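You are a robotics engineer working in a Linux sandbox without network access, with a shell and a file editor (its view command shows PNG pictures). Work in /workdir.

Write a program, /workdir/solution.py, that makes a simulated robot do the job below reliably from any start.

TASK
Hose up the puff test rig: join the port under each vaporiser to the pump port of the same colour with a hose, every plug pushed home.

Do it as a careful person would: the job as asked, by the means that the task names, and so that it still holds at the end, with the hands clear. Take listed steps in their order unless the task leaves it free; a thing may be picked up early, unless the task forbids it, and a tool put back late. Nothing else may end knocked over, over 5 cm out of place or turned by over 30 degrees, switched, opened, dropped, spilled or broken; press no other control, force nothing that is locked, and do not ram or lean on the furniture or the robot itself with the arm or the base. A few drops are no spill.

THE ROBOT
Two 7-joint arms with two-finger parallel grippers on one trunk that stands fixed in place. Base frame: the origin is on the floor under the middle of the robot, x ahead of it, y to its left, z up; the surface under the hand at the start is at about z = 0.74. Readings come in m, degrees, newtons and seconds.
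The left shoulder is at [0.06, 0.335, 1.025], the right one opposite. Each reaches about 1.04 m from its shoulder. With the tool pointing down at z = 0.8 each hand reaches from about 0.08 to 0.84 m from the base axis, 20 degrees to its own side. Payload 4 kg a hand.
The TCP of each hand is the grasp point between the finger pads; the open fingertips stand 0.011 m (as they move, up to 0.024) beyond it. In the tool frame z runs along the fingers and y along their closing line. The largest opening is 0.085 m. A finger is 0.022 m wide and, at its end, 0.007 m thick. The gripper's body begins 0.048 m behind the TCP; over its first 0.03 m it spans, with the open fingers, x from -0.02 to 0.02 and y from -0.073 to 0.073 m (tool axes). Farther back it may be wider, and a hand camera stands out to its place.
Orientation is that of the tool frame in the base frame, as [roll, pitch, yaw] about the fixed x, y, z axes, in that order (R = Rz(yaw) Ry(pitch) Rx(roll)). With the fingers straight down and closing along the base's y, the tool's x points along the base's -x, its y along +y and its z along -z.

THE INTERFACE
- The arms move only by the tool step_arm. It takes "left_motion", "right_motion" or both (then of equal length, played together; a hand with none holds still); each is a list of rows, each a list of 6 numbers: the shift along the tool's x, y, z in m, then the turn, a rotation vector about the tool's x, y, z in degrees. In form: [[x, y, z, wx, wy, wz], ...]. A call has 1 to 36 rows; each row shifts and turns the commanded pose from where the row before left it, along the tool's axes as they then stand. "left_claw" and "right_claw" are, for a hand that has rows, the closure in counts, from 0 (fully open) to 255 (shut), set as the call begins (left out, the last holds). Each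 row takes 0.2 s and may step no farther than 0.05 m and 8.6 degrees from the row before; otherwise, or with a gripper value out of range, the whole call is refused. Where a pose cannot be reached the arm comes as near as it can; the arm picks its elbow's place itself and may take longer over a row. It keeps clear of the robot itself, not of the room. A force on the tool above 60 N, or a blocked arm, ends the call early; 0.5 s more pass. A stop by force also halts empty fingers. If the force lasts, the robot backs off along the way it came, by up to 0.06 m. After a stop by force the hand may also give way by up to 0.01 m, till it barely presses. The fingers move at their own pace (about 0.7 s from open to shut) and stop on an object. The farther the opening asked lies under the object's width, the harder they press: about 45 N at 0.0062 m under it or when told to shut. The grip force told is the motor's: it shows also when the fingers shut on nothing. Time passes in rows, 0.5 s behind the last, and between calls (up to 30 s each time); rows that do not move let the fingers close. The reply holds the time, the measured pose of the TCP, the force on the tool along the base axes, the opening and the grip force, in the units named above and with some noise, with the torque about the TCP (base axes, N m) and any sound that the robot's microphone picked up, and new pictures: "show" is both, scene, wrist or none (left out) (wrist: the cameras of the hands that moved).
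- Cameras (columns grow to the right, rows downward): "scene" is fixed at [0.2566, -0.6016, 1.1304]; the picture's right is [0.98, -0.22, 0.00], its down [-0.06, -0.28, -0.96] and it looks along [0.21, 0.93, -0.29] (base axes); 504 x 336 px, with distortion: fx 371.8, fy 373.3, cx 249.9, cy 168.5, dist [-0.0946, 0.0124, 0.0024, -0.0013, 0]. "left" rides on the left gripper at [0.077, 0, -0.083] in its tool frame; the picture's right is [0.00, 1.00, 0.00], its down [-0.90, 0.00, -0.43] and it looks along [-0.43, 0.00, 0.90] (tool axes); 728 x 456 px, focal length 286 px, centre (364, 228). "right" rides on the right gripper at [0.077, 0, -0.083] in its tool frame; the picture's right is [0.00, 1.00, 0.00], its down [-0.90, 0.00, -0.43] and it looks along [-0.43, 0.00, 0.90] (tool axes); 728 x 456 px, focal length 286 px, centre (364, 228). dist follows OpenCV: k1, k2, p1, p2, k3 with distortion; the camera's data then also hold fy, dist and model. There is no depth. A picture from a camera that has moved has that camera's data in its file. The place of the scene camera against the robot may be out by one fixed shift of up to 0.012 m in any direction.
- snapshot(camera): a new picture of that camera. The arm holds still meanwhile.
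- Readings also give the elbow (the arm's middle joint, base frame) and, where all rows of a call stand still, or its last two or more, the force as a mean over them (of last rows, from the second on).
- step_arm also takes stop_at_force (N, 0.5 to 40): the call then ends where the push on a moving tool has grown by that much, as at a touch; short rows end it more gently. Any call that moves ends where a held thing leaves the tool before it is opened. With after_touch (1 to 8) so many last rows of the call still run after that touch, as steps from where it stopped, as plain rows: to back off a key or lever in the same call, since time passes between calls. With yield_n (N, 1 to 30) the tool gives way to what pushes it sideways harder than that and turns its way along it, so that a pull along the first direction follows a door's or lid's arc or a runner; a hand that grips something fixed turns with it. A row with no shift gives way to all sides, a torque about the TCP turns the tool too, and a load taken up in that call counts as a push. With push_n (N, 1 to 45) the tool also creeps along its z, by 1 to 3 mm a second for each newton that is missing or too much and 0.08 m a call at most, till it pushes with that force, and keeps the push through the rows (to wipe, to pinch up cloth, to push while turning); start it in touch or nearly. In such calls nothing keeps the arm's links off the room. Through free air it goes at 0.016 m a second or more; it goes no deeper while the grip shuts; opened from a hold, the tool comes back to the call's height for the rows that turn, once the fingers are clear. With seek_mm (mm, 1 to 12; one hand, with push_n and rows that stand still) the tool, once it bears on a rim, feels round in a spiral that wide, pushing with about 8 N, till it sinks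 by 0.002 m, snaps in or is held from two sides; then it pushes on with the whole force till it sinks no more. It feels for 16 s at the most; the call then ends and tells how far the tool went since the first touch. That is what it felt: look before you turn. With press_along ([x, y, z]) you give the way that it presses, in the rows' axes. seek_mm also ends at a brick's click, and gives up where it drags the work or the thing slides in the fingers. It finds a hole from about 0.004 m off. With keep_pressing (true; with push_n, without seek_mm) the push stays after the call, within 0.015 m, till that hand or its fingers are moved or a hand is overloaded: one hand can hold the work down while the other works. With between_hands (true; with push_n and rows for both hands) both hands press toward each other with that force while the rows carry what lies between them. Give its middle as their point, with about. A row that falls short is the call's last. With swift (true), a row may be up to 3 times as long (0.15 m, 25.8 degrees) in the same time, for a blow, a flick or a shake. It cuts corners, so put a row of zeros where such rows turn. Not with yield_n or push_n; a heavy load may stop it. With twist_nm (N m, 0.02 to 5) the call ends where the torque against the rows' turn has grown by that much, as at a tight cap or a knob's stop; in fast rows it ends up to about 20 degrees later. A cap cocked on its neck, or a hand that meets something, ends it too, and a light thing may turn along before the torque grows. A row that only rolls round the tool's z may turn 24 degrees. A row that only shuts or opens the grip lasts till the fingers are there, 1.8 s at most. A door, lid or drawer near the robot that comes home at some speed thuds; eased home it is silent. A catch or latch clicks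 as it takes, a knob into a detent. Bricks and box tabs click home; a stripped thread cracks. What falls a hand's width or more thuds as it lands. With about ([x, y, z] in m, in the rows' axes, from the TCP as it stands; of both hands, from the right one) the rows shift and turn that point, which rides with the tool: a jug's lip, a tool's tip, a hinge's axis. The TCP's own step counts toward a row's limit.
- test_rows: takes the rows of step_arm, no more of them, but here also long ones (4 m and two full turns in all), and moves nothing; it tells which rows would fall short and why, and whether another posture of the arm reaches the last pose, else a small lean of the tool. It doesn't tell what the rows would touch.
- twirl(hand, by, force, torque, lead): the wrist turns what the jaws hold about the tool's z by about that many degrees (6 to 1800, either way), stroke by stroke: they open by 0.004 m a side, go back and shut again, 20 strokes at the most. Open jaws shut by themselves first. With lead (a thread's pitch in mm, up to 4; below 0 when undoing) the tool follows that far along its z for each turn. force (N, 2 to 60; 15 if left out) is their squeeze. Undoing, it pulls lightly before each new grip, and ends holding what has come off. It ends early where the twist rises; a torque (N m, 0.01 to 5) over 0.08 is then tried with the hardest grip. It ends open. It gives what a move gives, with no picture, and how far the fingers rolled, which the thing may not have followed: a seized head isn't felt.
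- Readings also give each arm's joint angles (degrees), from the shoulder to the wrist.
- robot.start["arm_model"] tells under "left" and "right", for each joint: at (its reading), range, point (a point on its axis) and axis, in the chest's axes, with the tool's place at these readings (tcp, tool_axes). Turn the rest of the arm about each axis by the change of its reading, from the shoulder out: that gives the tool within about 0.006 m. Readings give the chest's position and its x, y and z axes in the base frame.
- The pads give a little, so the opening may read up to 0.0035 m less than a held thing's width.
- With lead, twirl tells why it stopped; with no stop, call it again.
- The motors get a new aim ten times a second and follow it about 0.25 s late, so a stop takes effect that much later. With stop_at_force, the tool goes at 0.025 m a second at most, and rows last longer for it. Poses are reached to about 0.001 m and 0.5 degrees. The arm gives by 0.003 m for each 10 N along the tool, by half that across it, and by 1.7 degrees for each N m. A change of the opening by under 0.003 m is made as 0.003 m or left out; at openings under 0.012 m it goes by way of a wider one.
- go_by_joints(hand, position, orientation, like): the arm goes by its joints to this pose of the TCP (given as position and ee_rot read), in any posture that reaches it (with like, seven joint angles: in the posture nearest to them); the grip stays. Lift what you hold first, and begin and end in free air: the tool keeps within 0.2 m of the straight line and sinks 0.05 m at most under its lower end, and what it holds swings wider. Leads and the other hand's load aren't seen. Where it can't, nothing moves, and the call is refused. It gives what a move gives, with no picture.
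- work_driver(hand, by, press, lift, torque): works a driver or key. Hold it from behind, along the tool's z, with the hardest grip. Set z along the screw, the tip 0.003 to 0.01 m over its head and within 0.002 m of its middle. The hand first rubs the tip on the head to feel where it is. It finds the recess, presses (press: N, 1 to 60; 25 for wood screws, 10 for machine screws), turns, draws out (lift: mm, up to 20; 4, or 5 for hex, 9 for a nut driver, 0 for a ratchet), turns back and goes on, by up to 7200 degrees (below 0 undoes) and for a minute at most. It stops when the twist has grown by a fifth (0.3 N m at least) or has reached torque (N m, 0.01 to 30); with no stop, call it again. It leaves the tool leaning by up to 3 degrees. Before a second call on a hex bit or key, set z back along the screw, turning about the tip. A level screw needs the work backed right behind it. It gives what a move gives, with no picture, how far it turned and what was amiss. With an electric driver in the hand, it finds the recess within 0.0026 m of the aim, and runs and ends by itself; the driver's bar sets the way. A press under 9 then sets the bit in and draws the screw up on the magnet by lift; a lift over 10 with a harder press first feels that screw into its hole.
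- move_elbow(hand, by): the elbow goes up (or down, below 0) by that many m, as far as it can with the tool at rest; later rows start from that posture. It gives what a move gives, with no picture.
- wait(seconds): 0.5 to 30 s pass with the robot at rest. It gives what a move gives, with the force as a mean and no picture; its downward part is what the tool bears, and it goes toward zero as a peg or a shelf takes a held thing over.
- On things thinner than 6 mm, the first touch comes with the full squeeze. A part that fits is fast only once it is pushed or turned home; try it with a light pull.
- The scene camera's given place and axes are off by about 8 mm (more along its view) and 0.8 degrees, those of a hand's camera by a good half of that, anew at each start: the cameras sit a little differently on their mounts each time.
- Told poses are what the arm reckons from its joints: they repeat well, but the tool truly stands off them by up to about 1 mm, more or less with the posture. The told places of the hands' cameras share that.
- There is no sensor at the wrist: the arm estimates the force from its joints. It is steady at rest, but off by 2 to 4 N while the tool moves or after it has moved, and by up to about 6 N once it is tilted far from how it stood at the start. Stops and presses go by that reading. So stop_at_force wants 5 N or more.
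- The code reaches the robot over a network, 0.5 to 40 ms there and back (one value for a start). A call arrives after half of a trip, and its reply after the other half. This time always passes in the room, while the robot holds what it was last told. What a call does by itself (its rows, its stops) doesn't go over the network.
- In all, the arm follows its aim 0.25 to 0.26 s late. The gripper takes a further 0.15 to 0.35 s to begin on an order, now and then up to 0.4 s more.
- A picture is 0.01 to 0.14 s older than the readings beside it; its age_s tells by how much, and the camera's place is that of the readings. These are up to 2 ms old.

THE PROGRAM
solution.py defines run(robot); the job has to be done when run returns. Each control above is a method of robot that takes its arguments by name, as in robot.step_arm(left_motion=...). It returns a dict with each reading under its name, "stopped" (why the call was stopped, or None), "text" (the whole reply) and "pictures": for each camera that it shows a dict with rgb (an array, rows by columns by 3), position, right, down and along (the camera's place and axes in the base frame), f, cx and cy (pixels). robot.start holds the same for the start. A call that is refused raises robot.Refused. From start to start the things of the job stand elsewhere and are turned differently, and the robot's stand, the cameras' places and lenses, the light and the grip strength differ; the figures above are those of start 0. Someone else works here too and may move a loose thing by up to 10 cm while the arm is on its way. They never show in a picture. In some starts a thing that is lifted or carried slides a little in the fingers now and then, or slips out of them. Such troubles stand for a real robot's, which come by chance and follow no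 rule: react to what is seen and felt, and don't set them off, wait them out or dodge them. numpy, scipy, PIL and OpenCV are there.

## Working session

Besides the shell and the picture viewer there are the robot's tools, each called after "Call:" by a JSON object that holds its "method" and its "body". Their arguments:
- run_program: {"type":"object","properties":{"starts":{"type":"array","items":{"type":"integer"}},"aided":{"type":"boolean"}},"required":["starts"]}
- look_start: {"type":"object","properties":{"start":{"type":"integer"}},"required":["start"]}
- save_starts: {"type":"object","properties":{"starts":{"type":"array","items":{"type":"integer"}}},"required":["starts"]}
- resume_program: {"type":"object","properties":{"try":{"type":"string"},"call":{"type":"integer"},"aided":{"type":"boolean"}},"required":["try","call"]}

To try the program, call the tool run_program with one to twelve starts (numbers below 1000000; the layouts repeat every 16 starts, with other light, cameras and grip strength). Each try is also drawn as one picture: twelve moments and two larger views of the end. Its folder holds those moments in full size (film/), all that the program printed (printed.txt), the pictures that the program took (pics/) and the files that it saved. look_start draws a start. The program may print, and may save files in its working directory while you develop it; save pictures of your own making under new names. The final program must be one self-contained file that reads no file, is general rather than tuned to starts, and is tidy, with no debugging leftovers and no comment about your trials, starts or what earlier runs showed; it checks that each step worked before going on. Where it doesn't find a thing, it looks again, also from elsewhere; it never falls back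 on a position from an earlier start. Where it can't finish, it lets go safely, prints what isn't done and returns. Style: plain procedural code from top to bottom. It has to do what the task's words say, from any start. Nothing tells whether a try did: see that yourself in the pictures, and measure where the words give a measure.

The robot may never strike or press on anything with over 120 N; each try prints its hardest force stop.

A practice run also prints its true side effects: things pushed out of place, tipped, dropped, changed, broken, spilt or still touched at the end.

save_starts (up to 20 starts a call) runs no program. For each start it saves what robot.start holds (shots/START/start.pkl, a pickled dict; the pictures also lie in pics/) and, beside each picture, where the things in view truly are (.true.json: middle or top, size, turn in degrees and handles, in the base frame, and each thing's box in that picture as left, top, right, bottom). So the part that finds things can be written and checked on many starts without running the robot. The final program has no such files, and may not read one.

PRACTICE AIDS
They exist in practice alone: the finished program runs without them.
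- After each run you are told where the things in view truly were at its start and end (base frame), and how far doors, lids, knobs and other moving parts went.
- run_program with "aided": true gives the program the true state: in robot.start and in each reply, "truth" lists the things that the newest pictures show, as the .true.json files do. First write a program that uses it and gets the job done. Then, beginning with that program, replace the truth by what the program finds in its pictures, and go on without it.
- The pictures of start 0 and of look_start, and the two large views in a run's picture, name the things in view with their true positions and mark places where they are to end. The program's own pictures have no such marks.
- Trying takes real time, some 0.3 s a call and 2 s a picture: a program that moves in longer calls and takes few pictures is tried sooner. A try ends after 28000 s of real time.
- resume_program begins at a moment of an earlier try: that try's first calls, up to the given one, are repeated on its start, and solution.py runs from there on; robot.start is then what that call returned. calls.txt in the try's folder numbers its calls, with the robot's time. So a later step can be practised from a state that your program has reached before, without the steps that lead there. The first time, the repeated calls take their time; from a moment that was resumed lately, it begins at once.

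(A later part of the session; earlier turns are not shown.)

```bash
    return {**plug, 'at': seen['at'] - (along + 0.0015) / 2 * heading(plug['yaw']), 'yaw': plug['yaw'] + 0.7 * turn}


def pick(cell, plugs):
    """Takes a plug with each of the hands; gives how they are held, or None with the hands up and empty."""
    go(cell, {**{hand: grasp_pose(plug, 0.16) for hand, plug in plugs.items()}, **stand_by(cell, plugs)}, still=0, **claws(plugs, ASTRIDE))
    go(cell, {hand: grasp_pose(plug, 0.06) for hand, plug in plugs.items()}, step=0.03, show='wrist')
    seen = {hand: look_closely(cell, hand, plug) for hand, plug in plugs.items()}
    failed = [hand for hand in plugs if seen[hand] is None]
    if not failed:
        go(cell, {hand: grasp_pose(plug, 0.02) for hand, plug in seen.items()}, step=0.005, stop_at_force=8)
        for hand, plug in seen.items():
            go(cell, {hand: grasp_pose(plug, -0.006)}, step=0.004, still=0, stop_at_force=6)
        failed = [hand for hand in plugs if height_of(cell, hand) > 0.003]
    if not failed:
        nudge(cell, {hand: 0.0005 * UP for hand in plugs}, still=0)
        grip(cell, plugs, 0)
        failed = [hand for hand in plugs if not holds(cell, hand)]
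    if failed:
        dbg('PICK FAILED', failed)
        cell['awkward'] += [plugs[hand]['at'] for hand in failed]
        grip(cell, plugs, ASTRIDE)
        rise(cell, plugs)
        return None
    poses = {hand: pose_of(cell, hand) for hand in plugs}
    return {hand: axes.T @ (seen[hand]['at'] - position) * [1, 0, 1] for hand, (position, axes) in poses.items()}


def carry(cell, held, places, **options):
    """Takes held plugs to their places, each a centre and a yaw; tells whether they are still held."""
    goals = {hand: (centre - tool_axes(yaw, LEAN) @ held[hand], (yaw, LEAN, 0)) for hand, (centre, yaw) in places.items()}
    go(cell, goals, **{'step': 0.025, 'still': 0, **options})
    return all(holds(cell, hand) for hand in places)


def put_down(cell, places):
    """Lays what the hands hold on the table at these places, lets go and lifts the hands clear."""
    if any(not near(pose_of(cell, hand)[0], [place['at']], 0.04) for hand, place in places.items()):
        rise(cell, places, 0.09)
        go(cell, {hand: grasp_pose(place, 0.09) for hand, place in places.items()}, step=0.025, still=0)
    dbg('PUT DOWN', list(places))
    go(cell, {hand: grasp_pose(place, 0.03) for hand, place in places.items()}, step=0.025, still=0)
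    for hand, place in places.items():
        go(cell, {hand: grasp_pose(place, 0.002)}, step=0.005, still=0, stop_at_force=6)
    grip(cell, places, ASTRIDE)
    rise(cell, places)


def lay_out(cell, scene, held, plug):
    """Draws a hose out by the one held end till it hangs free, and lays it straight along the front of the table."""
    (hand,), middle = held, cell['middle']
    side = SIDE[hand]
    lane = free_lane(cell, scene, {hand: plug}, side * 0.04)
    go(cell, stand_by(cell, held, 0.45), still=0)
    out, hanging = middle + [-0.33, side * 0.22, 0.02], lane[OTHER[hand]]['at'] + [0, side * 0.02, SPAN]
    lifted = centre_of(cell, hand, held) + 0.03 * UP, angles_of(hand, pose_of(cell, hand)[1])[0]
    for place in (lifted, (out, side * 120), (hanging, side * 90)):
        if not carry(cell, held, {hand: place}, stop_at_force=10) or cell['now']['stopped']:
            dbg('NOTE lay out broke off')
            put_down(cell, {hand: plug})
            return
    play(cell, {hand: []}, still=10)
    dbg_picture(cell)
    carry(cell, held, {hand: (lane[hand]['at'] + 0.04 * UP, side * 90)}, step=0.02)
    put_down(cell, {hand: lane[hand]})


def drop_job(cell, scene, held, plugs, job):
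    """Frees the hands when a hose could not be plugged in, so that it lies well for the next try."""
    idle = [hand for hand in held if (hand, job[hand]) in cell['filled'] or cell['now'][hand + '_grip_width'] < 0.003]
    busy = [hand for hand in held if hand not in idle]
    dbg('NOTE drop job', 'idle', idle)
    if idle:
        grip(cell, idle, ASTRIDE + 0.002)
        rise(cell, idle)
        go(cell, stand_by(cell, busy), still=0)
    if len(busy) == 2:
        put_down(cell, free_lane(cell, scene, plugs))
    elif busy:
        hand, side = busy[0], SIDE[busy[0]]
        if (OTHER[hand], job[OTHER[hand]]) in cell['filled']:
            wish = cell['rows'][OTHER[hand]]['ports'][job[OTHER[hand]]] + [-0.2, side * 0.28, 0]
            put_down(cell, {hand: free_place(scene, plugs[hand], wish, side * 90.0)})
        elif near(centre_of(cell, hand, held), [plugs[hand]['at']], 0.04):
            put_down(cell, {hand: plugs[hand]})
        else:
            lay_out(cell, scene, {hand: held[hand]}, plugs[hand])


# Plugging in

def before_port(cell, hand, port, gap, over=0.0):
    """The place of a plug whose tip stands that far off a port."""
    row = cell['rows'][hand]
    bore = np.array([*row['ports'][port, :2], TABLE + PORT_HEIGHT])
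    return bore - (gap + TIP + BODY / 2) * heading(row['yaw']) + over * UP, row['yaw']


def depth_in(cell, hand, port, held):
    centre, yaw = before_port(cell, hand, port, 0)
    return (centre_of(cell, hand, held) - centre) @ heading(yaw)


def correct_aim(cell, hand, port, held):
    """Corrects a port's place by how far its bore shows off the middle of the gap between the fingers."""
    cam, row = hand_camera(cell, hand), cell['rows'][hand]
    offsets, across = np.arange(-0.014, 0.014, 0.0002), heading(row['yaw'] + 90)
    lines = row['ports'][port] + np.outer(offsets, across) + np.outer([0.0005, 0.0012, 0.002], UP)[:, None]
    hsv = cv2.cvtColor(cam['rgb'].astype(np.float32) / 255, cv2.COLOR_RGB2HSV)
    colour = sample(hsv[..., 1] * hsv[..., 2] * np.cos(np.radians(hsv[..., 0] - row['hues'][port])), project(cam, lines)).mean(0)
    edges = offsets[np.flatnonzero(np.diff(colour > 0.5 * np.percentile(colour, 85)))]
    dbg_if(len(edges) != 4, 'NOTE no aim', hand, len(edges))
    if len(edges) == 4:
        centre = centre_of(cell, hand, held)
        parallax = 0.21 * (cam['at'] - centre) @ across
        miss = edges @ [0.5, -0.5, -0.5, 0.5] + parallax
        dbg('AIM', hand, '%.1f' % (1000 * miss))
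        row['ports'][port] += np.clip((centre - row['ports'][port]) @ across - miss, -0.004, 0.004) * across


def press(cell, hand, point, force, twist=False, **options):
    """Pushes a point of the tool toward the rig while the hand gives way to the sides; tells whether a plug snapped in."""
    along = pose_of(cell, hand)[1].T @ heading(cell['rows'][hand]['yaw'])
    turns = [0, 0, 0] + [3, 3, -3, -3, -3, -3, 3, 3] * (2 if twist else 0)
    rows = {hand: [np.r_[0, 0, 0, turn * along] for turn in turns]}
    return 'snap' in play(cell, rows, push_n=force, press_along=along.tolist(), about=point.tolist(), **(options or {'yield_n': 3}))['text']


def set_tip(cell, hand, port, held, over=0.0, seek=0):
    """Sets a held plug's tip against the rig with a light push, feeling round if asked; gives how deep it got, and whether it snapped in."""
    carry(cell, held, {hand: before_port(cell, hand, port, 0.005, over)}, still=2)
    carry(cell, held, {hand: before_port(cell, hand, port, -0.012, over)}, step=0.003, stop_at_force=8)
    if not holds(cell, hand):
        return 0.0, False
    dbg_first = depth_in(cell, hand, port, held)
    snapped = bool(seek) and press(cell, hand, held[hand], 9, seek_mm=seek)
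    snapped = press(cell, hand, held[hand], 14, yield_n=1) or snapped
    depth = depth_in(cell, hand, port, held)
    dbg('FACE' if over else 'START', hand, seek, 'depth %.1f' % (1000 * depth), 'first %.1f' % (1000 * dbg_first), snapped)
    return depth, press(cell, hand, held[hand], 2) or snapped


def start_plug(cell, hand, port, held):
    """Gets a held plug's tip into its bore, where it goes deeper than on the face above it; tells whether it did."""
    on_face, snapped = set_tip(cell, hand, port, held, over=0.009)
    for seek in (0, 4, 8):
        depth = on_face
        if not snapped and holds(cell, hand):
            nudge(cell, {hand: -0.004 * AHEAD}, still=0)
            depth, snapped = set_tip(cell, hand, port, held, seek=seek)
        if snapped:
            cell['filled'][hand, port] = 'home'
        if snapped or (depth > on_face + 0.002 and holds(cell, hand)):
            return True
    return False


def push_home(cell, hand, port, held):
    """Twists and pushes a plug that is held in its bore, harder and harder, till it snaps in or slides in the fingers."""
    start = depth_in(cell, hand, port, held)
    for force in (20, 24, 28, 31, 34):
        snapped = press(cell, hand, held[hand] - [0, 0, 0.003], force, twist=True)
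        dbg('PUSH', hand, force, 'depth %.1f' % (1000 * depth_in(cell, hand, port, held)), snapped, 'lean %.0f' % angles_of(hand, pose_of(cell, hand)[1])[1])
        if snapped or not holds(cell, hand) or depth_in(cell, hand, port, held) > start + TIP:
            break
    cell['filled'][hand, port] = 'home' if press(cell, hand, held[hand], 2) or snapped else 'short'


def shove_pose(cell, hand, port, over=0.0):
    rear, yaw = before_port(cell, hand, port, BODY / 2 + 0.001, over)
    return rear - tool_axes(yaw, 2) @ EDGE, (yaw, 2, 0)


def shove_home(cell, hand, port):
    """Pushes a plug that stands in its bore home by its rear face, with a finger on each side of the hose."""
    go(cell, {hand: shove_pose(cell, hand, port)}, step=0.005, stop_at_force=12)
    grip(cell, [hand], 0.009)
    touched = nudge(cell, {hand: (TIP + 0.007) * heading(cell['rows'][hand]['yaw'])}, step=0.003, still=0, stop_at_force=6)['stopped']
    for force in (20, 24, 28, 32, 38, 44) if touched else ():
        snapped = press(cell, hand, EDGE, force, twist=True)
        dbg('PUSH shove', hand, force, 'depth %.1f' % (1000 * (depth_in(cell, hand, port, {hand: EDGE}) + BODY / 2)), snapped)
        if snapped or depth_in(cell, hand, port, {hand: EDGE}) + BODY / 2 > TIP + 0.007:
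            break
    if touched and (press(cell, hand, EDGE, 2) or snapped):
        cell['filled'][hand, port] = 'home'
    grip(cell, [hand], ASTRIDE + 0.002)


def plug_in(cell, held, job):
    """Brings the held plugs to their ports, pushes them home and lets go; tells whether they went into the bores."""
    for gap, over, options in [(0.05, 0.06, {}), (0.016, 0.03, {}), (0.008, 0, {'step': 0.01, 'still': 2, 'show': 'wrist'})]:
        if not carry(cell, held, {hand: before_port(cell, hand, job[hand], gap, over) for hand in held}, **options):
            return False
    for hand in held:
        dbg_plug(cell, hand, held)
        correct_aim(cell, hand, job[hand], held)
    if not all(start_plug(cell, hand, job[hand], held) for hand in held):
        nudge(cell, {hand: (0 if (hand, job[hand]) in cell['filled'] else -0.025) * AHEAD for hand in held}, step=0.005, still=0)
        return False
    for hand in held:
        if (hand, job[hand]) not in cell['filled']:
            push_home(cell, hand, job[hand], held)
    grip(cell, held, ASTRIDE + 0.002)
    for hand in held:
        if cell['filled'][hand, job[hand]] == 'short':
            shove_home(cell, hand, job[hand])
    nudge(cell, {hand: np.array([-0.004, 0, 0.04]) for hand in held}, step=0.02, still=0)
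    rise(cell, held)
    return True


# The steps of the job; a job gives for each hand the number of the port in its row that one hose is to join

def unstarted(cell):
    return [job for job in cell['jobs'] if not any(port in cell['filled'] for port in job.items())]


def fit_hose(cell, scene, plugs, job):
    """Takes a loose hose by both ends, draws it from under the plugged hoses, makes sure that it is one hose, and plugs it in."""
    held = pick(cell, plugs)
    if held is None:
        return
    middle = (plugs['left']['at'] + plugs['right']['at']) / 2
    lifted = {hand: (plug['at'] + 0.025 * UP + 0.012 * (middle - plug['at']), plug['yaw']) for hand, plug in plugs.items()}
    middle[0] = min(middle[0], cell['middle'][0] - (0.21 if cell['filled'] else 0.1))
    straight = {hand: (middle + [0, side * (SPAN / 2 - 0.009), 0.032], side * 90) for hand, side in SIDE.items()}
    ready = carry(cell, held, lifted, step=0.01) and carry(cell, held, straight, step=0.015, still=2)
    if ready:
        taut = nudge(cell, {hand: np.array([0, side * 0.025, 0]) for hand, side in SIDE.items()}, step=0.004, still=0, stop_at_force=6)['stopped']
        dbg('span', round(np.linalg.norm(centre_of(cell, 'left', held) - centre_of(cell, 'right', held)), 4))
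        if not taut:
            cell['strangers'].append([plug['at'] for plug in plugs.values()])
            put_down(cell, plugs)
            return
        ready = carry(cell, held, {hand: (centre_of(cell, hand, held) + [0, -side * 0.025, 0.06], side * 90) for hand, side in SIDE.items()})
    if not (ready and plug_in(cell, held, job)):
        drop_job(cell, scene, held, plugs, job)


def fit_end(cell, scene, hand, plug, job):
    """Takes a loose plug, makes sure by a gentle pull that its hose comes from the job's other port, and plugs it in."""
    held = pick(cell, {hand: plug})
    if held is None:
        return
    anchor, yaw = before_port(cell, OTHER[hand], job[OTHER[hand]], -TIP)[0], SIDE[hand] * 125
    for place in [(plug['at'] + 0.07 * UP, plug['yaw']), (anchor + 0.3 * heading(yaw) + 0.03 * UP, yaw)]:
        carry(cell, held, {hand: place}, stop_at_force=10)
    taut = nudge(cell, {hand: (SPAN - 0.28) * heading(yaw)}, step=0.005, still=0, stop_at_force=6)['stopped']
    span = np.linalg.norm(centre_of(cell, hand, held) - anchor)
    dbg('NOTE end span', round(span, 4), bool(taut))
    nudge(cell, {hand: -0.05 * heading(yaw)}, step=0.025, still=0)
    if not (taut and abs(span - SPAN + 0.01) < 0.02):
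        put_down(cell, {hand: plug})
    elif not plug_in(cell, held, job):
        drop_job(cell, scene, held, {hand: plug}, job)


def straighten(cell, scene, hand, plug):
    """Lays a hose out anew by the one end that the fingers can get at."""
    held = pick(cell, {hand: plug})
    if held:
        lay_out(cell, scene, held, plug)


def push_again(cell, hand, port):
    go(cell, {hand: shove_pose(cell, hand, port, 0.12), **stand_by(cell, [hand])}, still=0, **claws([hand], ASTRIDE + 0.002))
    go(cell, {hand: shove_pose(cell, hand, port, 0.03)}, step=0.025)
    shove_home(cell, hand, port)
    rise(cell, [hand])


def lies_ready(cell, plugs):
    """Whether a hose lies stretched out with a plug on each hand's side, tips outward."""
    outward = [angle_gap(plug['yaw'], SIDE[hand] * 90) < 70 and SIDE[hand] * (plug['at'][1] - cell['middle'][1]) > 0 for hand, plug in plugs.items()]
    return outward == [True, True] and plugs['left']['at'][1] - plugs['right']['at'][1] > 0.75 * SPAN


def choices(cell, scene):
    """All that could be done next, each as a cost, the spot that it concerns, and the step with its arguments.

    Hoses near the rig come first, since plugged hoses will cover them; work among the plugged hoses comes last.
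    """
    fresh = unstarted(cell)
    halves = [(hand, job) for job in cell['jobs'] if job not in fresh for hand in SIDE if (hand, job[hand]) not in cell['filled']]
    for (hand, port), state in cell['filled'].items():
        if state == 'short':
            yield 0.05, cell['rows'][hand]['ports'][port], push_again, (hand, port)
    groups = [(0.1, hose) for hose in scene['hoses'] if fresh]
    for plug in scene['plugs']:
        if plug['hose'] is None and halves:
            groups.append((0.09, {halves[0][0]: plug}))
        elif plug['hose'] is None and fresh:
            groups.append((0.3, {'left' if plug['at'][1] > cell['middle'][1] else 'right': plug}))
    for cost, plugs in groups:
        cost += 0.01 * (cell['middle'][0] - max(plug['at'][0] for plug in plugs.values()))
        covered = {hand: 0.3 * under_hoses(cell, plug['at']) for hand, plug in plugs.items()}
        litter = {hand: litter_around(scene, plug, plug['at']) for hand, plug in plugs.items()}
        free = [hand for hand, plug in plugs.items() if graspable(cell, litter[hand], hand, plug)]
        if len(free) == 2 and lies_ready(cell, plugs):
            yield cost + sum(covered.values()), plugs['left']['at'], fit_hose, (scene, plugs, fresh[0])
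        for hand, plug in plugs.items():
            if hand not in free:
                effort, pose, shift = plan_push(cell, scene, litter[hand], hand, plug)
                if pose:
                    yield cost + covered[hand] + max(0, effort - 0.1) * (1 if free else 0.001), plug['at'], push_aside, (hand, pose, shift)
            elif len(plugs) == 1 and halves:
                yield cost + covered[hand], plug['at'], fit_end, (scene, hand, plug, halves[0][1])
            else:
                yield cost + covered[hand] + 0.13, plug['at'], straighten, (scene, hand, plug)


def next_step(cell, scene):
    """Does the cheapest thing that can be done; what has been tried at a spot costs more each time. Tells whether there was any."""
    ranked = []
    for cost, spot, step, arguments in choices(cell, scene):
        tries = sum(step is earlier and near(spot, [place], 0.012) for earlier, place in cell['tried'])
        if tries < 4:
            ranked.append((cost + 0.06 * tries, spot, step, arguments))
    if ranked:
        cost, spot, step, arguments = min(ranked, key=lambda choice: choice[0])
        dbg('option', step.__name__, round(cost, 3), (1000 * spot[:2]).round())
        cell['tried'].append((step, spot.copy()))
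        step(cell, *arguments)
    return bool(ranked)


def colour_jobs(cell):
    """Pairs the ports of the two rows by colour, the innermost first."""
    left, right = cell['rows']['left'], cell['rows']['right']
    pairs = zip(*linear_sum_assignment(angle_gap(left['hues'][:, None], right['hues'])))
    return sorted(({'left': int(i), 'right': int(k)} for i, k in pairs), key=lambda job: max(job['left'], 4 - job['right']))


def hose_up(cell):
    """Looks and does the next step, till two looks in a row from different places leave nothing to do."""
    idle = 0
    for _ in range(40):
        idle = 0 if next_step(cell, look_over(cell, idle)) else idle + 1
        if idle == (2 if list(cell['filled'].values()) == ['home'] * 10 else 4):
            break


def run(robot):
    cell = {'robot': robot, 'now': robot.start, 'filled': {}, 'awkward': [], 'strangers': [], 'tried': []}
    if not ready_posture(cell):
        print('Not done: the arms did not reach their working posture, so no hose is fitted.')
        return
    if not find_rig(cell):
        print('Not done: the two rows of ports were not found, so no hose is fitted.')
        return
    cell['jobs'] = colour_jobs(cell)
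    hose_up(cell)
    undone = [f'port {port + 1} of the {hand} row' for hand in SIDE for port in range(5) if cell['filled'].get((hand, port)) != 'home']
    print('Not done: no plug has snapped home in ' + ', '.join(undone) + '.' if undone else 'Done: all ten plugs snapped home.')
E
cat > dev.py <<'E'
import pickle, time
LOG = []
def dbg(*a):
    with open('dbg.txt', 'a') as f: print(*a, file=f)
def dbg_if(c, *a):
    if c: dbg(*a)
def dbg_cell(cell):
    import copy
    LOG.append(('cell', copy.deepcopy({k: cell[k] for k in ('mount', 'rows', 'boxes', 'middle')})))
def dbg_picture(cell):
    play(cell, {'left': [], 'right': []}, still=1, show='both')
def dbg_plug(cell, h, held):
    now = cell['now']; T = now.get('truth') or []; T = T['things'] if isinstance(T, dict) else T
    p = centre_of(cell, h, held); T = [t for t in T if t['name'] == 'hose plug']
    if T:
        t = min(T, key=lambda t: np.linalg.norm(p - t['centre'])); dbg('INHAND', h, (1000 * (t['centre'] - p - [0.0015, 0, 0])).round(1), t['tilt'], now[h + '_grip_width'])
class Spy:
    def __init__(s, robot):
        s.robot = robot; s.start = robot.start; s.Refused = robot.Refused
    def __getattr__(s, name):
        def call(**kw):
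            import sys
            f = sys._getframe(1); tag = []
            while f and len(tag) < 5 and f.f_code.co_name != 'run':
                if f.f_code.co_name not in ('go', 'nudge', 'play', 'grip', '<dictcomp>', '<listcomp>'): tag.append(f.f_code.co_name)
                f = f.f_back
            tag = tag[0] if tag else 'run'
            try: r = getattr(s.robot, name)(**kw)
            except Exception as e:
                dbg('REFUSED', tag, name, e); raise
            LOG.append((tag, r))
            hands = [h for h in ('left', 'right') if h + '_motion' in kw or kw.get('hand') == h] or ['left', 'right']
            for h in hands:
                if h + '_position' in r:
                    dbg(len(LOG), tag, h[0], *r[h + '_position'], '|', *r[h + '_ee_rot'], 'F', *r.get(h + '_mean force', r[h + '_wrist_force']), 'w', r[h + '_grip_width'], 't', r['time_s'], (r["stopped"] or "")[11:50])
            extra = [l for l in r['text'].split('\n') if not l.startswith(('left_', 'right_', 'chest', 'time_s', 'left joints', 'right joints', 'pictures', 'stopped', 'stops so far'))]
            if extra: dbg('    ', extra)
            return r
        return call
def dev_run(main, robot):
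    try: main(Spy(robot))
    finally: pickle.dump(LOG, open('log.pkl', 'wb'))
E
cat > build.sh <<'E'
#!/bin/bash
# build.sh final | build.sh [extra.py ...]
if [ "$1" = final ]; then grep -v -E '^\s*dbg' sol.py > solution.py
else (cat dev.py; sed 's/^def run(robot):/def main(robot):/' sol.py; echo 'def run(robot): dev_run(main, robot)'; cat /dev/null "$@") > solution.py; fi
python3 -m py_compile solution.py
E
./build.sh && cat > t13.py <<'E'
import pickle,glob,time,sys
exec(open('solution.py').read())
def dbg(*a): print('   ',*a)
for d in sorted(glob.glob('runs/01[45]*')):
    log=pickle.load(open(d+'/log.pkl','rb'))
    cell={**[r for t,r in log if t=='cell'][0],'filled':{},'awkward':[],'strangers':[],'tried':[]}
    cell['now']=[r for t,r in log if t=='look_over'][0]
    cell['jobs']=colour_jobs(cell); t=time.time()
    _d=dbg; dbg=lambda *a:0
    scene=read_table(cell,cell['middle'][1]); dbg=_d; t1=time.time()
    C=sorted(choices(cell,scene),key=lambda c:c[0])
    print(d[5:],len(scene['plugs']),len(scene['hoses']),'%.1f %.1f'%(t1-t,time.time()-t1),[(round(c[0],4),c[2].__name__,(1000*(c[1]-cell['middle'])[:2]).round().tolist())+(((1000*c[3][2][:2]).round().tolist(),round(np.hypot(*c[3][1][1][1:]))) if c[2] is push_aside else ()) for c in C[:3]])
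print(cell['jobs'])
class R: start=log[0][1]
E
python3 t13.py | sed 's/np.float64//g'; python3 - <<'E'
import pickle,numpy as np,base
exec(open('/workdir/solution.py').read())
class R: start=pickle.load(open('/workdir/shots/0/start.pkl','rb'))
for h in SIDE:
    p,A=np.array([0.45, 0.03 + SIDE[h] * 0.19, 1.0]), tool_axes(SIDE[h] * 15, 15); u=np.array([0, 40, -30, 100, 30, 40, 120.0])
    print(joint_angles_for(R,h,p,A).round(1), base.solve_arm(R.start['arm_model'][h],np.array(R.start['chest position']),p,A,u,u)[0].round(1))
E
```

```text
014_start0 10 5 1.0 0.1 [((0.1002), 'push_aside', [-24.0, -254.0], [-45.0, -5.0], 16), ((0.1008), 'fit_hose', [-78.0, 286.0]), ((0.1012), 'fit_hose', [-124.0, 189.0])]
014_start12 10 5 1.1 0.1 [((0.1004), 'push_aside', [-44.0, -252.0], [-33.0, -2.0], 8), ((0.1005), 'push_aside', [-77.0, 181.0], [-13.0, -1.0], 0), ((0.1006), 'fit_hose', [-63.0, 291.0])]
014_start13 9 4 1.0 0.1 [((0.1004), 'push_aside', [-43.0, 254.0], [-20.0, 7.0], 8), ((0.1004), 'push_aside', [-63.0, -169.0], [-21.0, 2.0], 0), ((0.1015), 'fit_hose', [-155.0, 276.0])]
014_start15 10 5 1.0 0.1 [((0.1), 'push_aside', [-62.0, -146.0], [-25.0, 4.0], 8), ((0.1014), 'fit_hose', [-164.0, 257.0]), ((0.1018), 'push_aside', [-204.0, 190.0], [13.0, 3.0], 0)]
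015_start1 10 5 1.1 0.1 [((0.1001), 'push_aside', [-13.0, 269.0], [-56.0, 11.0], 24), ((0.1005), 'push_aside', [-53.0, 195.0], [-21.0, 1.0], 8), ((0.1005), 'push_aside', [-46.0, -237.0], [-37.0, 3.0], 16)]
015_start14 10 5 1.3 0.1 [((0.1004), 'push_aside', [-44.0, -148.0], [-33.0, -2.0], 16), ((0.101), 'fit_hose', [-111.0, 194.0]), ((0.102), 'fit_hose', [-202.0, 272.0])]
015_start2 10 5 1.0 0.1 [((0.1007), 'fit_hose', [-78.0, 271.0]), ((0.1016), 'fit_hose', [-185.0, 266.0]), ((0.1019), 'push_aside', [-197.0, 198.0], [-13.0, 0.0], 0)]
015_start3 10 5 1.3 0.1 [((0.1004), 'push_aside', [-41.0, 253.0], [-33.0, -0.0], 8), ((0.1004), 'push_aside', [-38.0, -178.0], [-41.0, -0.0], 16), ((0.1008), 'fit_hose', [-98.0, 192.0])]
015_start4 10 5 1.3 0.1 [((0.1004), 'push_aside', [-38.0, -245.0], [-41.0, -2.0], 16), ((0.1004), 'push_aside', [-52.0, 188.0], [-29.0, -1.0], 8), ((0.1008), 'fit_hose', [-80.0, 292.0])]
015_start5 10 5 1.0 0.1 [((0.1004), 'push_aside', [-38.0, 216.0], [-33.0, 3.0], 16), ((0.1009), 'fit_hose', [-89.0, 275.0]), ((0.1016), 'fit_hose', [-169.0, 208.0])]
[{'left': 0, 'right': 2}, {'left': 2, 'right': 1}, {'left': 3, 'right': 4}, {'left': 1, 'right': 0}, {'left': 4, 'right': 3}]
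[ -3.4  10.  -30.  108.1  18.5  53.1 129.4] [ -3.4  10.  -30.  108.1  18.5  53.1 129.4]
[  6.8  13.8 -30.  103.8  22.3  56.4 118.3] [  6.8  13.8 -30.  103.8  22.3  56.4 118.3]
```

Call:
{"method": "run_program", "body": {"starts": [2,3,5,14,13,15], "aided": true}}

```text
start 2: the program ran to its end; ended at 819 s after 355 calls; force stops 0; side effects: none; picture: runs/016_start2/film.png
truly, at the start (base frame, m): silicone hose middle [0.382, 0.04, 0.743]; hose plug middle [0.384, 0.258, 0.746], turned -74.0 degrees; hose plug middle [0.38, -0.177, 0.746], turned 113.0 degrees; silicone hose middle [0.444, 0.051, 0.743]; hose plug middle [0.441, 0.269, 0.746], turned -73.0 degrees; hose plug middle [0.448, -0.166, 0.746], turned 114.0 degrees; silicone hose middle [0.464, 0.119, 0.743]; hose plug middle [0.452, 0.336, 0.746], turned -70.0 degrees; hose plug middle [0.475, -0.098, 0.746], turned 117.0 degrees; silicone hose middle [0.59, 0.038, 0.745]; hose plug middle [0.509, 0.237, 0.746], turned -1.0 degrees; hose plug middle [0.62, -0.166, 0.746], turned -8.0 degrees; silicone hose middle [0.571, 0.126, 0.743]; hose plug middle [0.56, 0.342, 0.746], turned -131.0 degrees; hose plug middle [0.563, -0.09, 0.746], turned 61.0 degrees; red tape gun middle [0.558, 0.489, 0.769], turned 10.0 degrees
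truly, at the end (base frame, m): silicone hose middle [0.535, 0.007, 0.773]; hose plug middle [0.628, 0.156, 0.785], turned 120.0 degrees; hose plug middle [0.628, -0.123, 0.785], turned 132.0 degrees; silicone hose middle [0.524, 0.128, 0.766]; hose plug middle [0.628, 0.228, 0.785], turned 92.0 degrees; hose plug middle [0.628, 0.02, 0.785], turned -111.0 degrees; silicone hose middle [0.543, 0.044, 0.765]; hose plug middle [0.628, 0.192, 0.785], turned -158.0 degrees; hose plug middle [0.628, -0.088, 0.785], turned -92.0 degrees; silicone hose middle [0.54, 0.121, 0.765]; hose plug middle [0.628, 0.264, 0.785], turned 84.0 degrees; hose plug middle [0.628, -0.015, 0.785], turned -19.0 degrees; silicone hose middle [0.564, 0.032, 0.77]; hose plug middle [0.628, 0.12, 0.785], turned 96.0 degrees; hose plug middle [0.627, 0.013, 0.76], turned 98.0 degrees; red tape gun middle [0.558, 0.489, 0.769], turned 10.0 degrees
Not done: no plug has snapped home in port 3 of the right row.

start 3: the program ran to its end; ended at 734 s after 329 calls; force stops 0; side effects: none; picture: runs/016_start3/film.png
truly, at the start (base frame, m): silicone hose middle [0.379, -0.029, 0.743]; hose plug middle [0.376, 0.189, 0.746], turned -74.0 degrees; hose plug middle [0.382, -0.246, 0.746], turned 114.0 degrees; silicone hose middle [0.406, 0.01, 0.743]; hose plug middle [0.45, 0.221, 0.746], turned -126.0 degrees; hose plug middle [0.399, -0.207, 0.746], turned 118.0 degrees; silicone hose middle [0.503, -0.05, 0.744]; hose plug middle [0.493, 0.163, 0.747], turned 103.0 degrees; hose plug middle [0.457, -0.26, 0.747], turned -110.0 degrees; silicone hose middle [0.599, 0.009, 0.743]; hose plug middle [0.596, 0.226, 0.746], turned -73.0 degrees; hose plug middle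 [0.602, -0.209, 0.746], turned 114.0 degrees; silicone hose middle [0.549, -0.054, 0.743]; hose plug middle [0.539, 0.163, 0.746], turned -67.0 degrees; hose plug middle [0.559, -0.271, 0.746], turned 122.0 degrees; red tape gun middle [0.558, 0.389, 0.769], turned 10.0 degrees
truly, at the end (base frame, m): silicone hose middle [0.524, 0.027, 0.768]; hose plug middle [0.628, 0.128, 0.785], turned -90.0 degrees; hose plug middle [0.628, -0.08, 0.785], turned 90.0 degrees; silicone hose middle [0.537, -0.081, 0.774]; hose plug middle [0.628, 0.056, 0.785], turned 94.0 degrees; hose plug middle [0.628, -0.223, 0.785], turned 156.0 degrees; silicone hose middle [0.538, -0.049, 0.772]; hose plug middle [0.628, 0.092, 0.785], turned -89.0 degrees; hose plug middle [0.629, -0.188, 0.785], turned 29.0 degrees; silicone hose middle [0.537, 0.026, 0.776]; hose plug middle [0.628, 0.164, 0.785], turned -96.0 degrees; hose plug middle [0.628, -0.116, 0.785], turned 116.0 degrees; silicone hose middle [0.521, -0.058, 0.762]; hose plug middle [0.628, 0.02, 0.785], turned -99.0 degrees; hose plug middle [0.628, -0.152, 0.785], turned -96.0 degrees; red tape gun middle [0.558, 0.389, 0.769], turned 10.0 degrees
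Done: all ten plugs snapped home.

start 5: the program ran to its end; ended at 612 s after 289 calls; force stops 0; side effects: none; picture: runs/016_start5/film.png
truly, at the start (base frame, m): silicone hose middle [0.379, 0.105, 0.743]; hose plug middle [0.372, 0.322, 0.746], turned -71.0 degrees; hose plug middle [0.386, -0.112, 0.746], turned 116.0 degrees; silicone hose middle [0.434, 0.088, 0.743]; hose plug middle [0.43, 0.306, 0.746], turned -72.0 degrees; hose plug middle [0.439, -0.129, 0.746], turned 115.0 degrees; silicone hose middle [0.475, 0.112, 0.743]; hose plug middle [0.469, 0.329, 0.746], turned -72.0 degrees; hose plug middle [0.481, -0.105, 0.746], turned 115.0 degrees; silicone hose middle [0.527, 0.179, 0.743]; hose plug middle [0.549, 0.395, 0.746], turned -79.0 degrees; hose plug middle [0.505, -0.038, 0.746], turned 108.0 degrees; silicone hose middle [0.577, 0.12, 0.743]; hose plug middle [0.6, 0.337, 0.746], turned -79.0 degrees; hose plug middle [0.554, -0.096, 0.746], turned 108.0 degrees; red tape gun middle [0.558, 0.539, 0.769], turned 10.0 degrees
truly, at the end (base frame, m): silicone hose middle [0.537, 0.176, 0.774]; hose plug middle [0.628, 0.314, 0.785], turned 89.0 degrees; hose plug middle [0.628, 0.034, 0.785], turned -89.0 degrees; silicone hose middle [0.523, 0.178, 0.765]; hose plug middle [0.628, 0.278, 0.785], turned 92.0 degrees; hose plug middle [0.628, 0.07, 0.785], turned -91.0 degrees; silicone hose middle [0.538, 0.069, 0.771]; hose plug middle [0.628, 0.206, 0.785], turned -115.0 degrees; hose plug middle [0.628, -0.074, 0.785], turned 142.0 degrees; silicone hose middle [0.538, 0.104, 0.769]; hose plug middle [0.628, 0.242, 0.785], turned 92.0 degrees; hose plug middle [0.628, -0.037, 0.785], turned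 155.0 degrees; silicone hose middle [0.521, 0.09, 0.762]; hose plug middle [0.628, 0.17, 0.785], turned 92.0 degrees; hose plug middle [0.628, -0.002, 0.785], turned -156.0 degrees; red tape gun middle [0.558, 0.539, 0.769], turned 10.0 degrees
Done: all ten plugs snapped home.

start 14: the program ran to its end; ended at 460 s after 228 calls; force stops 0; side effects: none; picture: runs/016_start14/film.png
truly, at the start (base frame, m): silicone hose middle [0.395, -0.034, 0.743]; hose plug middle [0.392, 0.183, 0.746], turned -73.0 degrees; hose plug middle [0.398, -0.252, 0.746], turned 114.0 degrees; silicone hose middle [0.434, 0.025, 0.743]; hose plug middle [0.435, 0.242, 0.746], turned -73.0 degrees; hose plug middle [0.434, -0.193, 0.746], turned 114.0 degrees; silicone hose middle [0.538, -0.067, 0.745]; hose plug middle [0.604, 0.14, 0.747], turned 72.0 degrees; hose plug middle [0.476, -0.276, 0.746], turned 118.0 degrees; silicone hose middle [0.586, 0.038, 0.743]; hose plug middle [0.576, 0.256, 0.746], turned -75.0 degrees; hose plug middle [0.596, -0.179, 0.746], turned 84.0 degrees; silicone hose middle [0.523, -0.048, 0.745]; hose plug middle [0.527, 0.165, 0.746], turned 171.0 degrees; hose plug middle [0.539, -0.263, 0.746], turned 174.0 degrees; red tape gun middle [0.558, 0.389, 0.769], turned 10.0 degrees
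truly, at the end (base frame, m): silicone hose middle [0.537, 0.027, 0.778]; hose plug middle [0.628, 0.165, 0.785], turned -90.0 degrees; hose plug middle [0.629, -0.116, 0.785], turned 90.0 degrees; silicone hose middle [0.538, -0.081, 0.772]; hose plug middle [0.628, 0.056, 0.785], turned -92.0 degrees; hose plug middle [0.629, -0.224, 0.785], turned 102.0 degrees; silicone hose middle [0.539, -0.042, 0.766]; hose plug middle [0.628, 0.092, 0.785], turned 93.0 degrees; hose plug middle [0.628, -0.188, 0.785], turned 108.0 degrees; silicone hose middle [0.526, -0.048, 0.762]; hose plug middle [0.628, 0.02, 0.785], turned -165.0 degrees; hose plug middle [0.629, -0.152, 0.785], turned -110.0 degrees; silicone hose middle [0.529, 0.014, 0.768]; hose plug middle [0.628, 0.128, 0.785], turned 95.0 degrees; hose plug middle [0.628, -0.08, 0.785], turned 142.0 degrees; red tape gun middle [0.558, 0.389, 0.769], turned 10.0 degrees
Done: all ten plugs snapped home.

start 13: the program ran to its end; ended at 774 s after 327 calls; force stops 0; side effects: none; picture: runs/016_start13/film.png
truly, at the start (base frame, m): silicone hose middle [0.396, 0.014, 0.743]; hose plug middle [0.388, 0.232, 0.746], turned -71.0 degrees; hose plug middle [0.404, -0.203, 0.746], turned 116.0 degrees; silicone hose middle [0.441, 0.059, 0.743]; hose plug middle [0.439, 0.277, 0.746], turned -73.0 degrees; hose plug middle [0.444, -0.158, 0.746], turned 114.0 degrees; silicone hose middle [0.486, 0.078, 0.743]; hose plug middle [0.485, 0.295, 0.746], turned -73.0 degrees; hose plug middle [0.488, -0.14, 0.746], turned 114.0 degrees; silicone hose middle [0.583, 0.062, 0.743]; hose plug middle [0.597, 0.274, 0.746], turned 151.0 degrees; hose plug middle [0.575, -0.151, 0.746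], turned -96.0 degrees; silicone hose middle [0.55, 0.003, 0.745]; hose plug middle [0.623, 0.199, 0.747], turned 57.0 degrees; hose plug middle [0.525, -0.21, 0.746], turned -170.0 degrees; red tape gun middle [0.558, 0.439, 0.769], turned 10.0 degrees
truly, at the end (base frame, m): silicone hose middle [0.544, -0.017, 0.773]; hose plug middle [0.628, 0.106, 0.785], turned 60.0 degrees; hose plug middle [0.628, -0.173, 0.785], turned 119.0 degrees; silicone hose middle [0.523, 0.079, 0.766]; hose plug middle [0.628, 0.178, 0.785], turned 167.0 degrees; hose plug middle [0.627, -0.03, 0.785], turned 143.0 degrees; silicone hose middle [0.54, 0.008, 0.766]; hose plug middle [0.628, 0.142, 0.784], turned 122.0 degrees; hose plug middle [0.628, -0.138, 0.785], turned 130.0 degrees; silicone hose middle [0.534, 0.013, 0.761]; hose plug middle [0.628, 0.07, 0.784], turned 117.0 degrees; hose plug middle [0.628, -0.102, 0.785], turned 114.0 degrees; silicone hose middle [0.434, -0.017, 0.747]; hose plug middle [0.557, 0.101, 0.748], turned -78.0 degrees; hose plug middle [0.419, -0.219, 0.749], turned -77.0 degrees; red tape gun middle [0.558, 0.439, 0.769], turned 10.0 degrees
Not done: no plug has snapped home in port 5 of the left row, port 4 of the right row.

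start 15: the program ran to its end; ended at 753 s after 336 calls; force stops 0; side effects: none; picture: runs/016_start15/film.png
truly, at the start (base frame, m): silicone hose middle [0.4, -0.003, 0.743]; hose plug middle [0.407, 0.215, 0.746], turned -72.0 degrees; hose plug middle [0.393, -0.22, 0.746], turned 119.0 degrees; silicone hose middle [0.432, 0.065, 0.743]; hose plug middle [0.42, 0.282, 0.746], turned -99.0 degrees; hose plug middle [0.445, -0.152, 0.746], turned 125.0 degrees; silicone hose middle [0.46, -0.005, 0.743]; hose plug middle [0.434, 0.211, 0.747], turned 10.0 degrees; hose plug middle [0.463, -0.222, 0.746], turned 92.0 degrees; silicone hose middle [0.486, 0.061, 0.743]; hose plug middle [0.475, 0.278, 0.746], turned -130.0 degrees; hose plug middle [0.502, -0.156, 0.746], turned 114.0 degrees; silicone hose middle [0.608, 0.088, 0.743]; hose plug middle [0.638, 0.303, 0.746], turned -99.0 degrees; hose plug middle [0.576, -0.127, 0.746], turned 85.0 degrees
truly, at the end (base frame, m): silicone hose middle [0.524, 0.079, 0.765]; hose plug middle [0.628, 0.178, 0.785], turned 130.0 degrees; hose plug middle [0.628, -0.03, 0.785], turned 160.0 degrees; silicone hose middle [0.539, 0.004, 0.769]; hose plug middle [0.628, 0.142, 0.785], turned -90.0 degrees; hose plug middle [0.628, -0.138, 0.785], turned 90.0 degrees; silicone hose middle [0.521, -0.008, 0.762]; hose plug middle [0.628, 0.07, 0.785], turned -120.0 degrees; hose plug middle [0.628, -0.102, 0.785], turned 119.0 degrees; silicone hose middle [0.537, 0.075, 0.774]; hose plug middle [0.628, 0.214, 0.784], turned 95.0 degrees; hose plug middle [0.629, -0.066, 0.785], turned 90.0 degrees; silicone hose middle [0.536, -0.033, 0.774]; hose plug middle [0.628, 0.106,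 0.785], turned 93.0 degrees; hose plug middle [0.629, -0.174, 0.785], turned -91.0 degrees; red tape gun middle [0.558, 0.439, 0.769], turned 10.0 degrees
Done: all ten plugs snapped home.
```

```bash
cd /workdir && ls && ls runs | tail -20 && wc -l sol.py && cat build.sh && cat dev.py
```

```text
__pycache__
arm.py
base.py
brief.py
build.sh
cell_lit.py
data.py
dev.py
exp1.py
exp2.py
exp3.py
exp4.py
exp5.py
job.py
mkcell.py
ml.py
mont.py
old
pics
plan.py
pushes.py
rig.py
runs
see.py
shots
show.sh
sol.py
solution.py
start0
survey_run.py
t1.py
t10.py
t11.py
t12.py
t13.py
t2.py
t3.py
t4.py
t5.py
t6.py
t7.py
t8.py
t9.py
v
011_start13
011_start9
012_start9
013_start9
014_start0
014_start12
014_start13
014_start15
015_start1
015_start14
015_start2
015_start3
015_start4
015_start5
016_start13
016_start14
016_start15
016_start2
016_start3
016_start5
992 sol.py
#!/bin/bash
# build.sh final | build.sh [extra.py ...]
if [ "$1" = final ]; then grep -v -E '^\s*dbg' sol.py > solution.py
else (cat dev.py; sed 's/^def run(robot):/def main(robot):/' sol.py; echo 'def run(robot): dev_run(main, robot)'; cat /dev/null "$@") > solution.py; fi
python3 -m py_compile solution.py
import pickle, time
LOG = []
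def dbg(*a):
    with open('dbg.txt', 'a') as f: print(*a, file=f)
def dbg_if(c, *a):
    if c: dbg(*a)
def dbg_cell(cell):
    import copy
    LOG.append(('cell', copy.deepcopy({k: cell[k] for k in ('mount', 'rows', 'boxes', 'middle')})))
def dbg_picture(cell):
    play(cell, {'left': [], 'right': []}, still=1, show='both')
def dbg_plug(cell, h, held):
    now = cell['now']; T = now.get('truth') or []; T = T['things'] if isinstance(T, dict) else T
    p = centre_of(cell, h, held); T = [t for t in T if t['name'] == 'hose plug']
    if T:
        t = min(T, key=lambda t: np.linalg.norm(p - t['centre'])); dbg('INHAND', h, (1000 * (t['centre'] - p - [0.0015, 0, 0])).round(1), t['tilt'], now[h + '_grip_width'])
class Spy:
    def __init__(s, robot):
        s.robot = robot; s.start = robot.start; s.Refused = robot.Refused
    def __getattr__(s, name):
        def call(**kw):
            import sys
            f = sys._getframe(1); tag = []
            while f and len(tag) < 5 and f.f_code.co_name != 'run':
                if f.f_code.co_name not in ('go', 'nudge', 'play', 'grip', '<dictcomp>', '<listcomp>'): tag.append(f.f_code.co_name)
                f = f.f_back
            tag = tag[0] if tag else 'run'
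            try: r = getattr(s.robot, name)(**kw)
            except Exception as e:
                dbg('REFUSED', tag, name, e); raise
            LOG.append((tag, r))
            hands = [h for h in ('left', 'right') if h + '_motion' in kw or kw.get('hand') == h] or ['left', 'right']
            for h in hands:
                if h + '_position' in r:
                    dbg(len(LOG), tag, h[0], *r[h + '_position'], '|', *r[h + '_ee_rot'], 'F', *r.get(h + '_mean force', r[h + '_wrist_force']), 'w', r[h + '_grip_width'], 't', r['time_s'], (r["stopped"] or "")[11:50])
            extra = [l for l in r['text'].split('\n') if not l.startswith(('left_', 'right_', 'chest', 'time_s', 'left joints', 'right joints', 'pictures', 'stopped', 'stops so far'))]
            if extra: dbg('    ', extra)
            return r
        return call
def dev_run(main, robot):
    try: main(Spy(robot))
    finally: pickle.dump(LOG, open('log.pkl', 'wb'))
```

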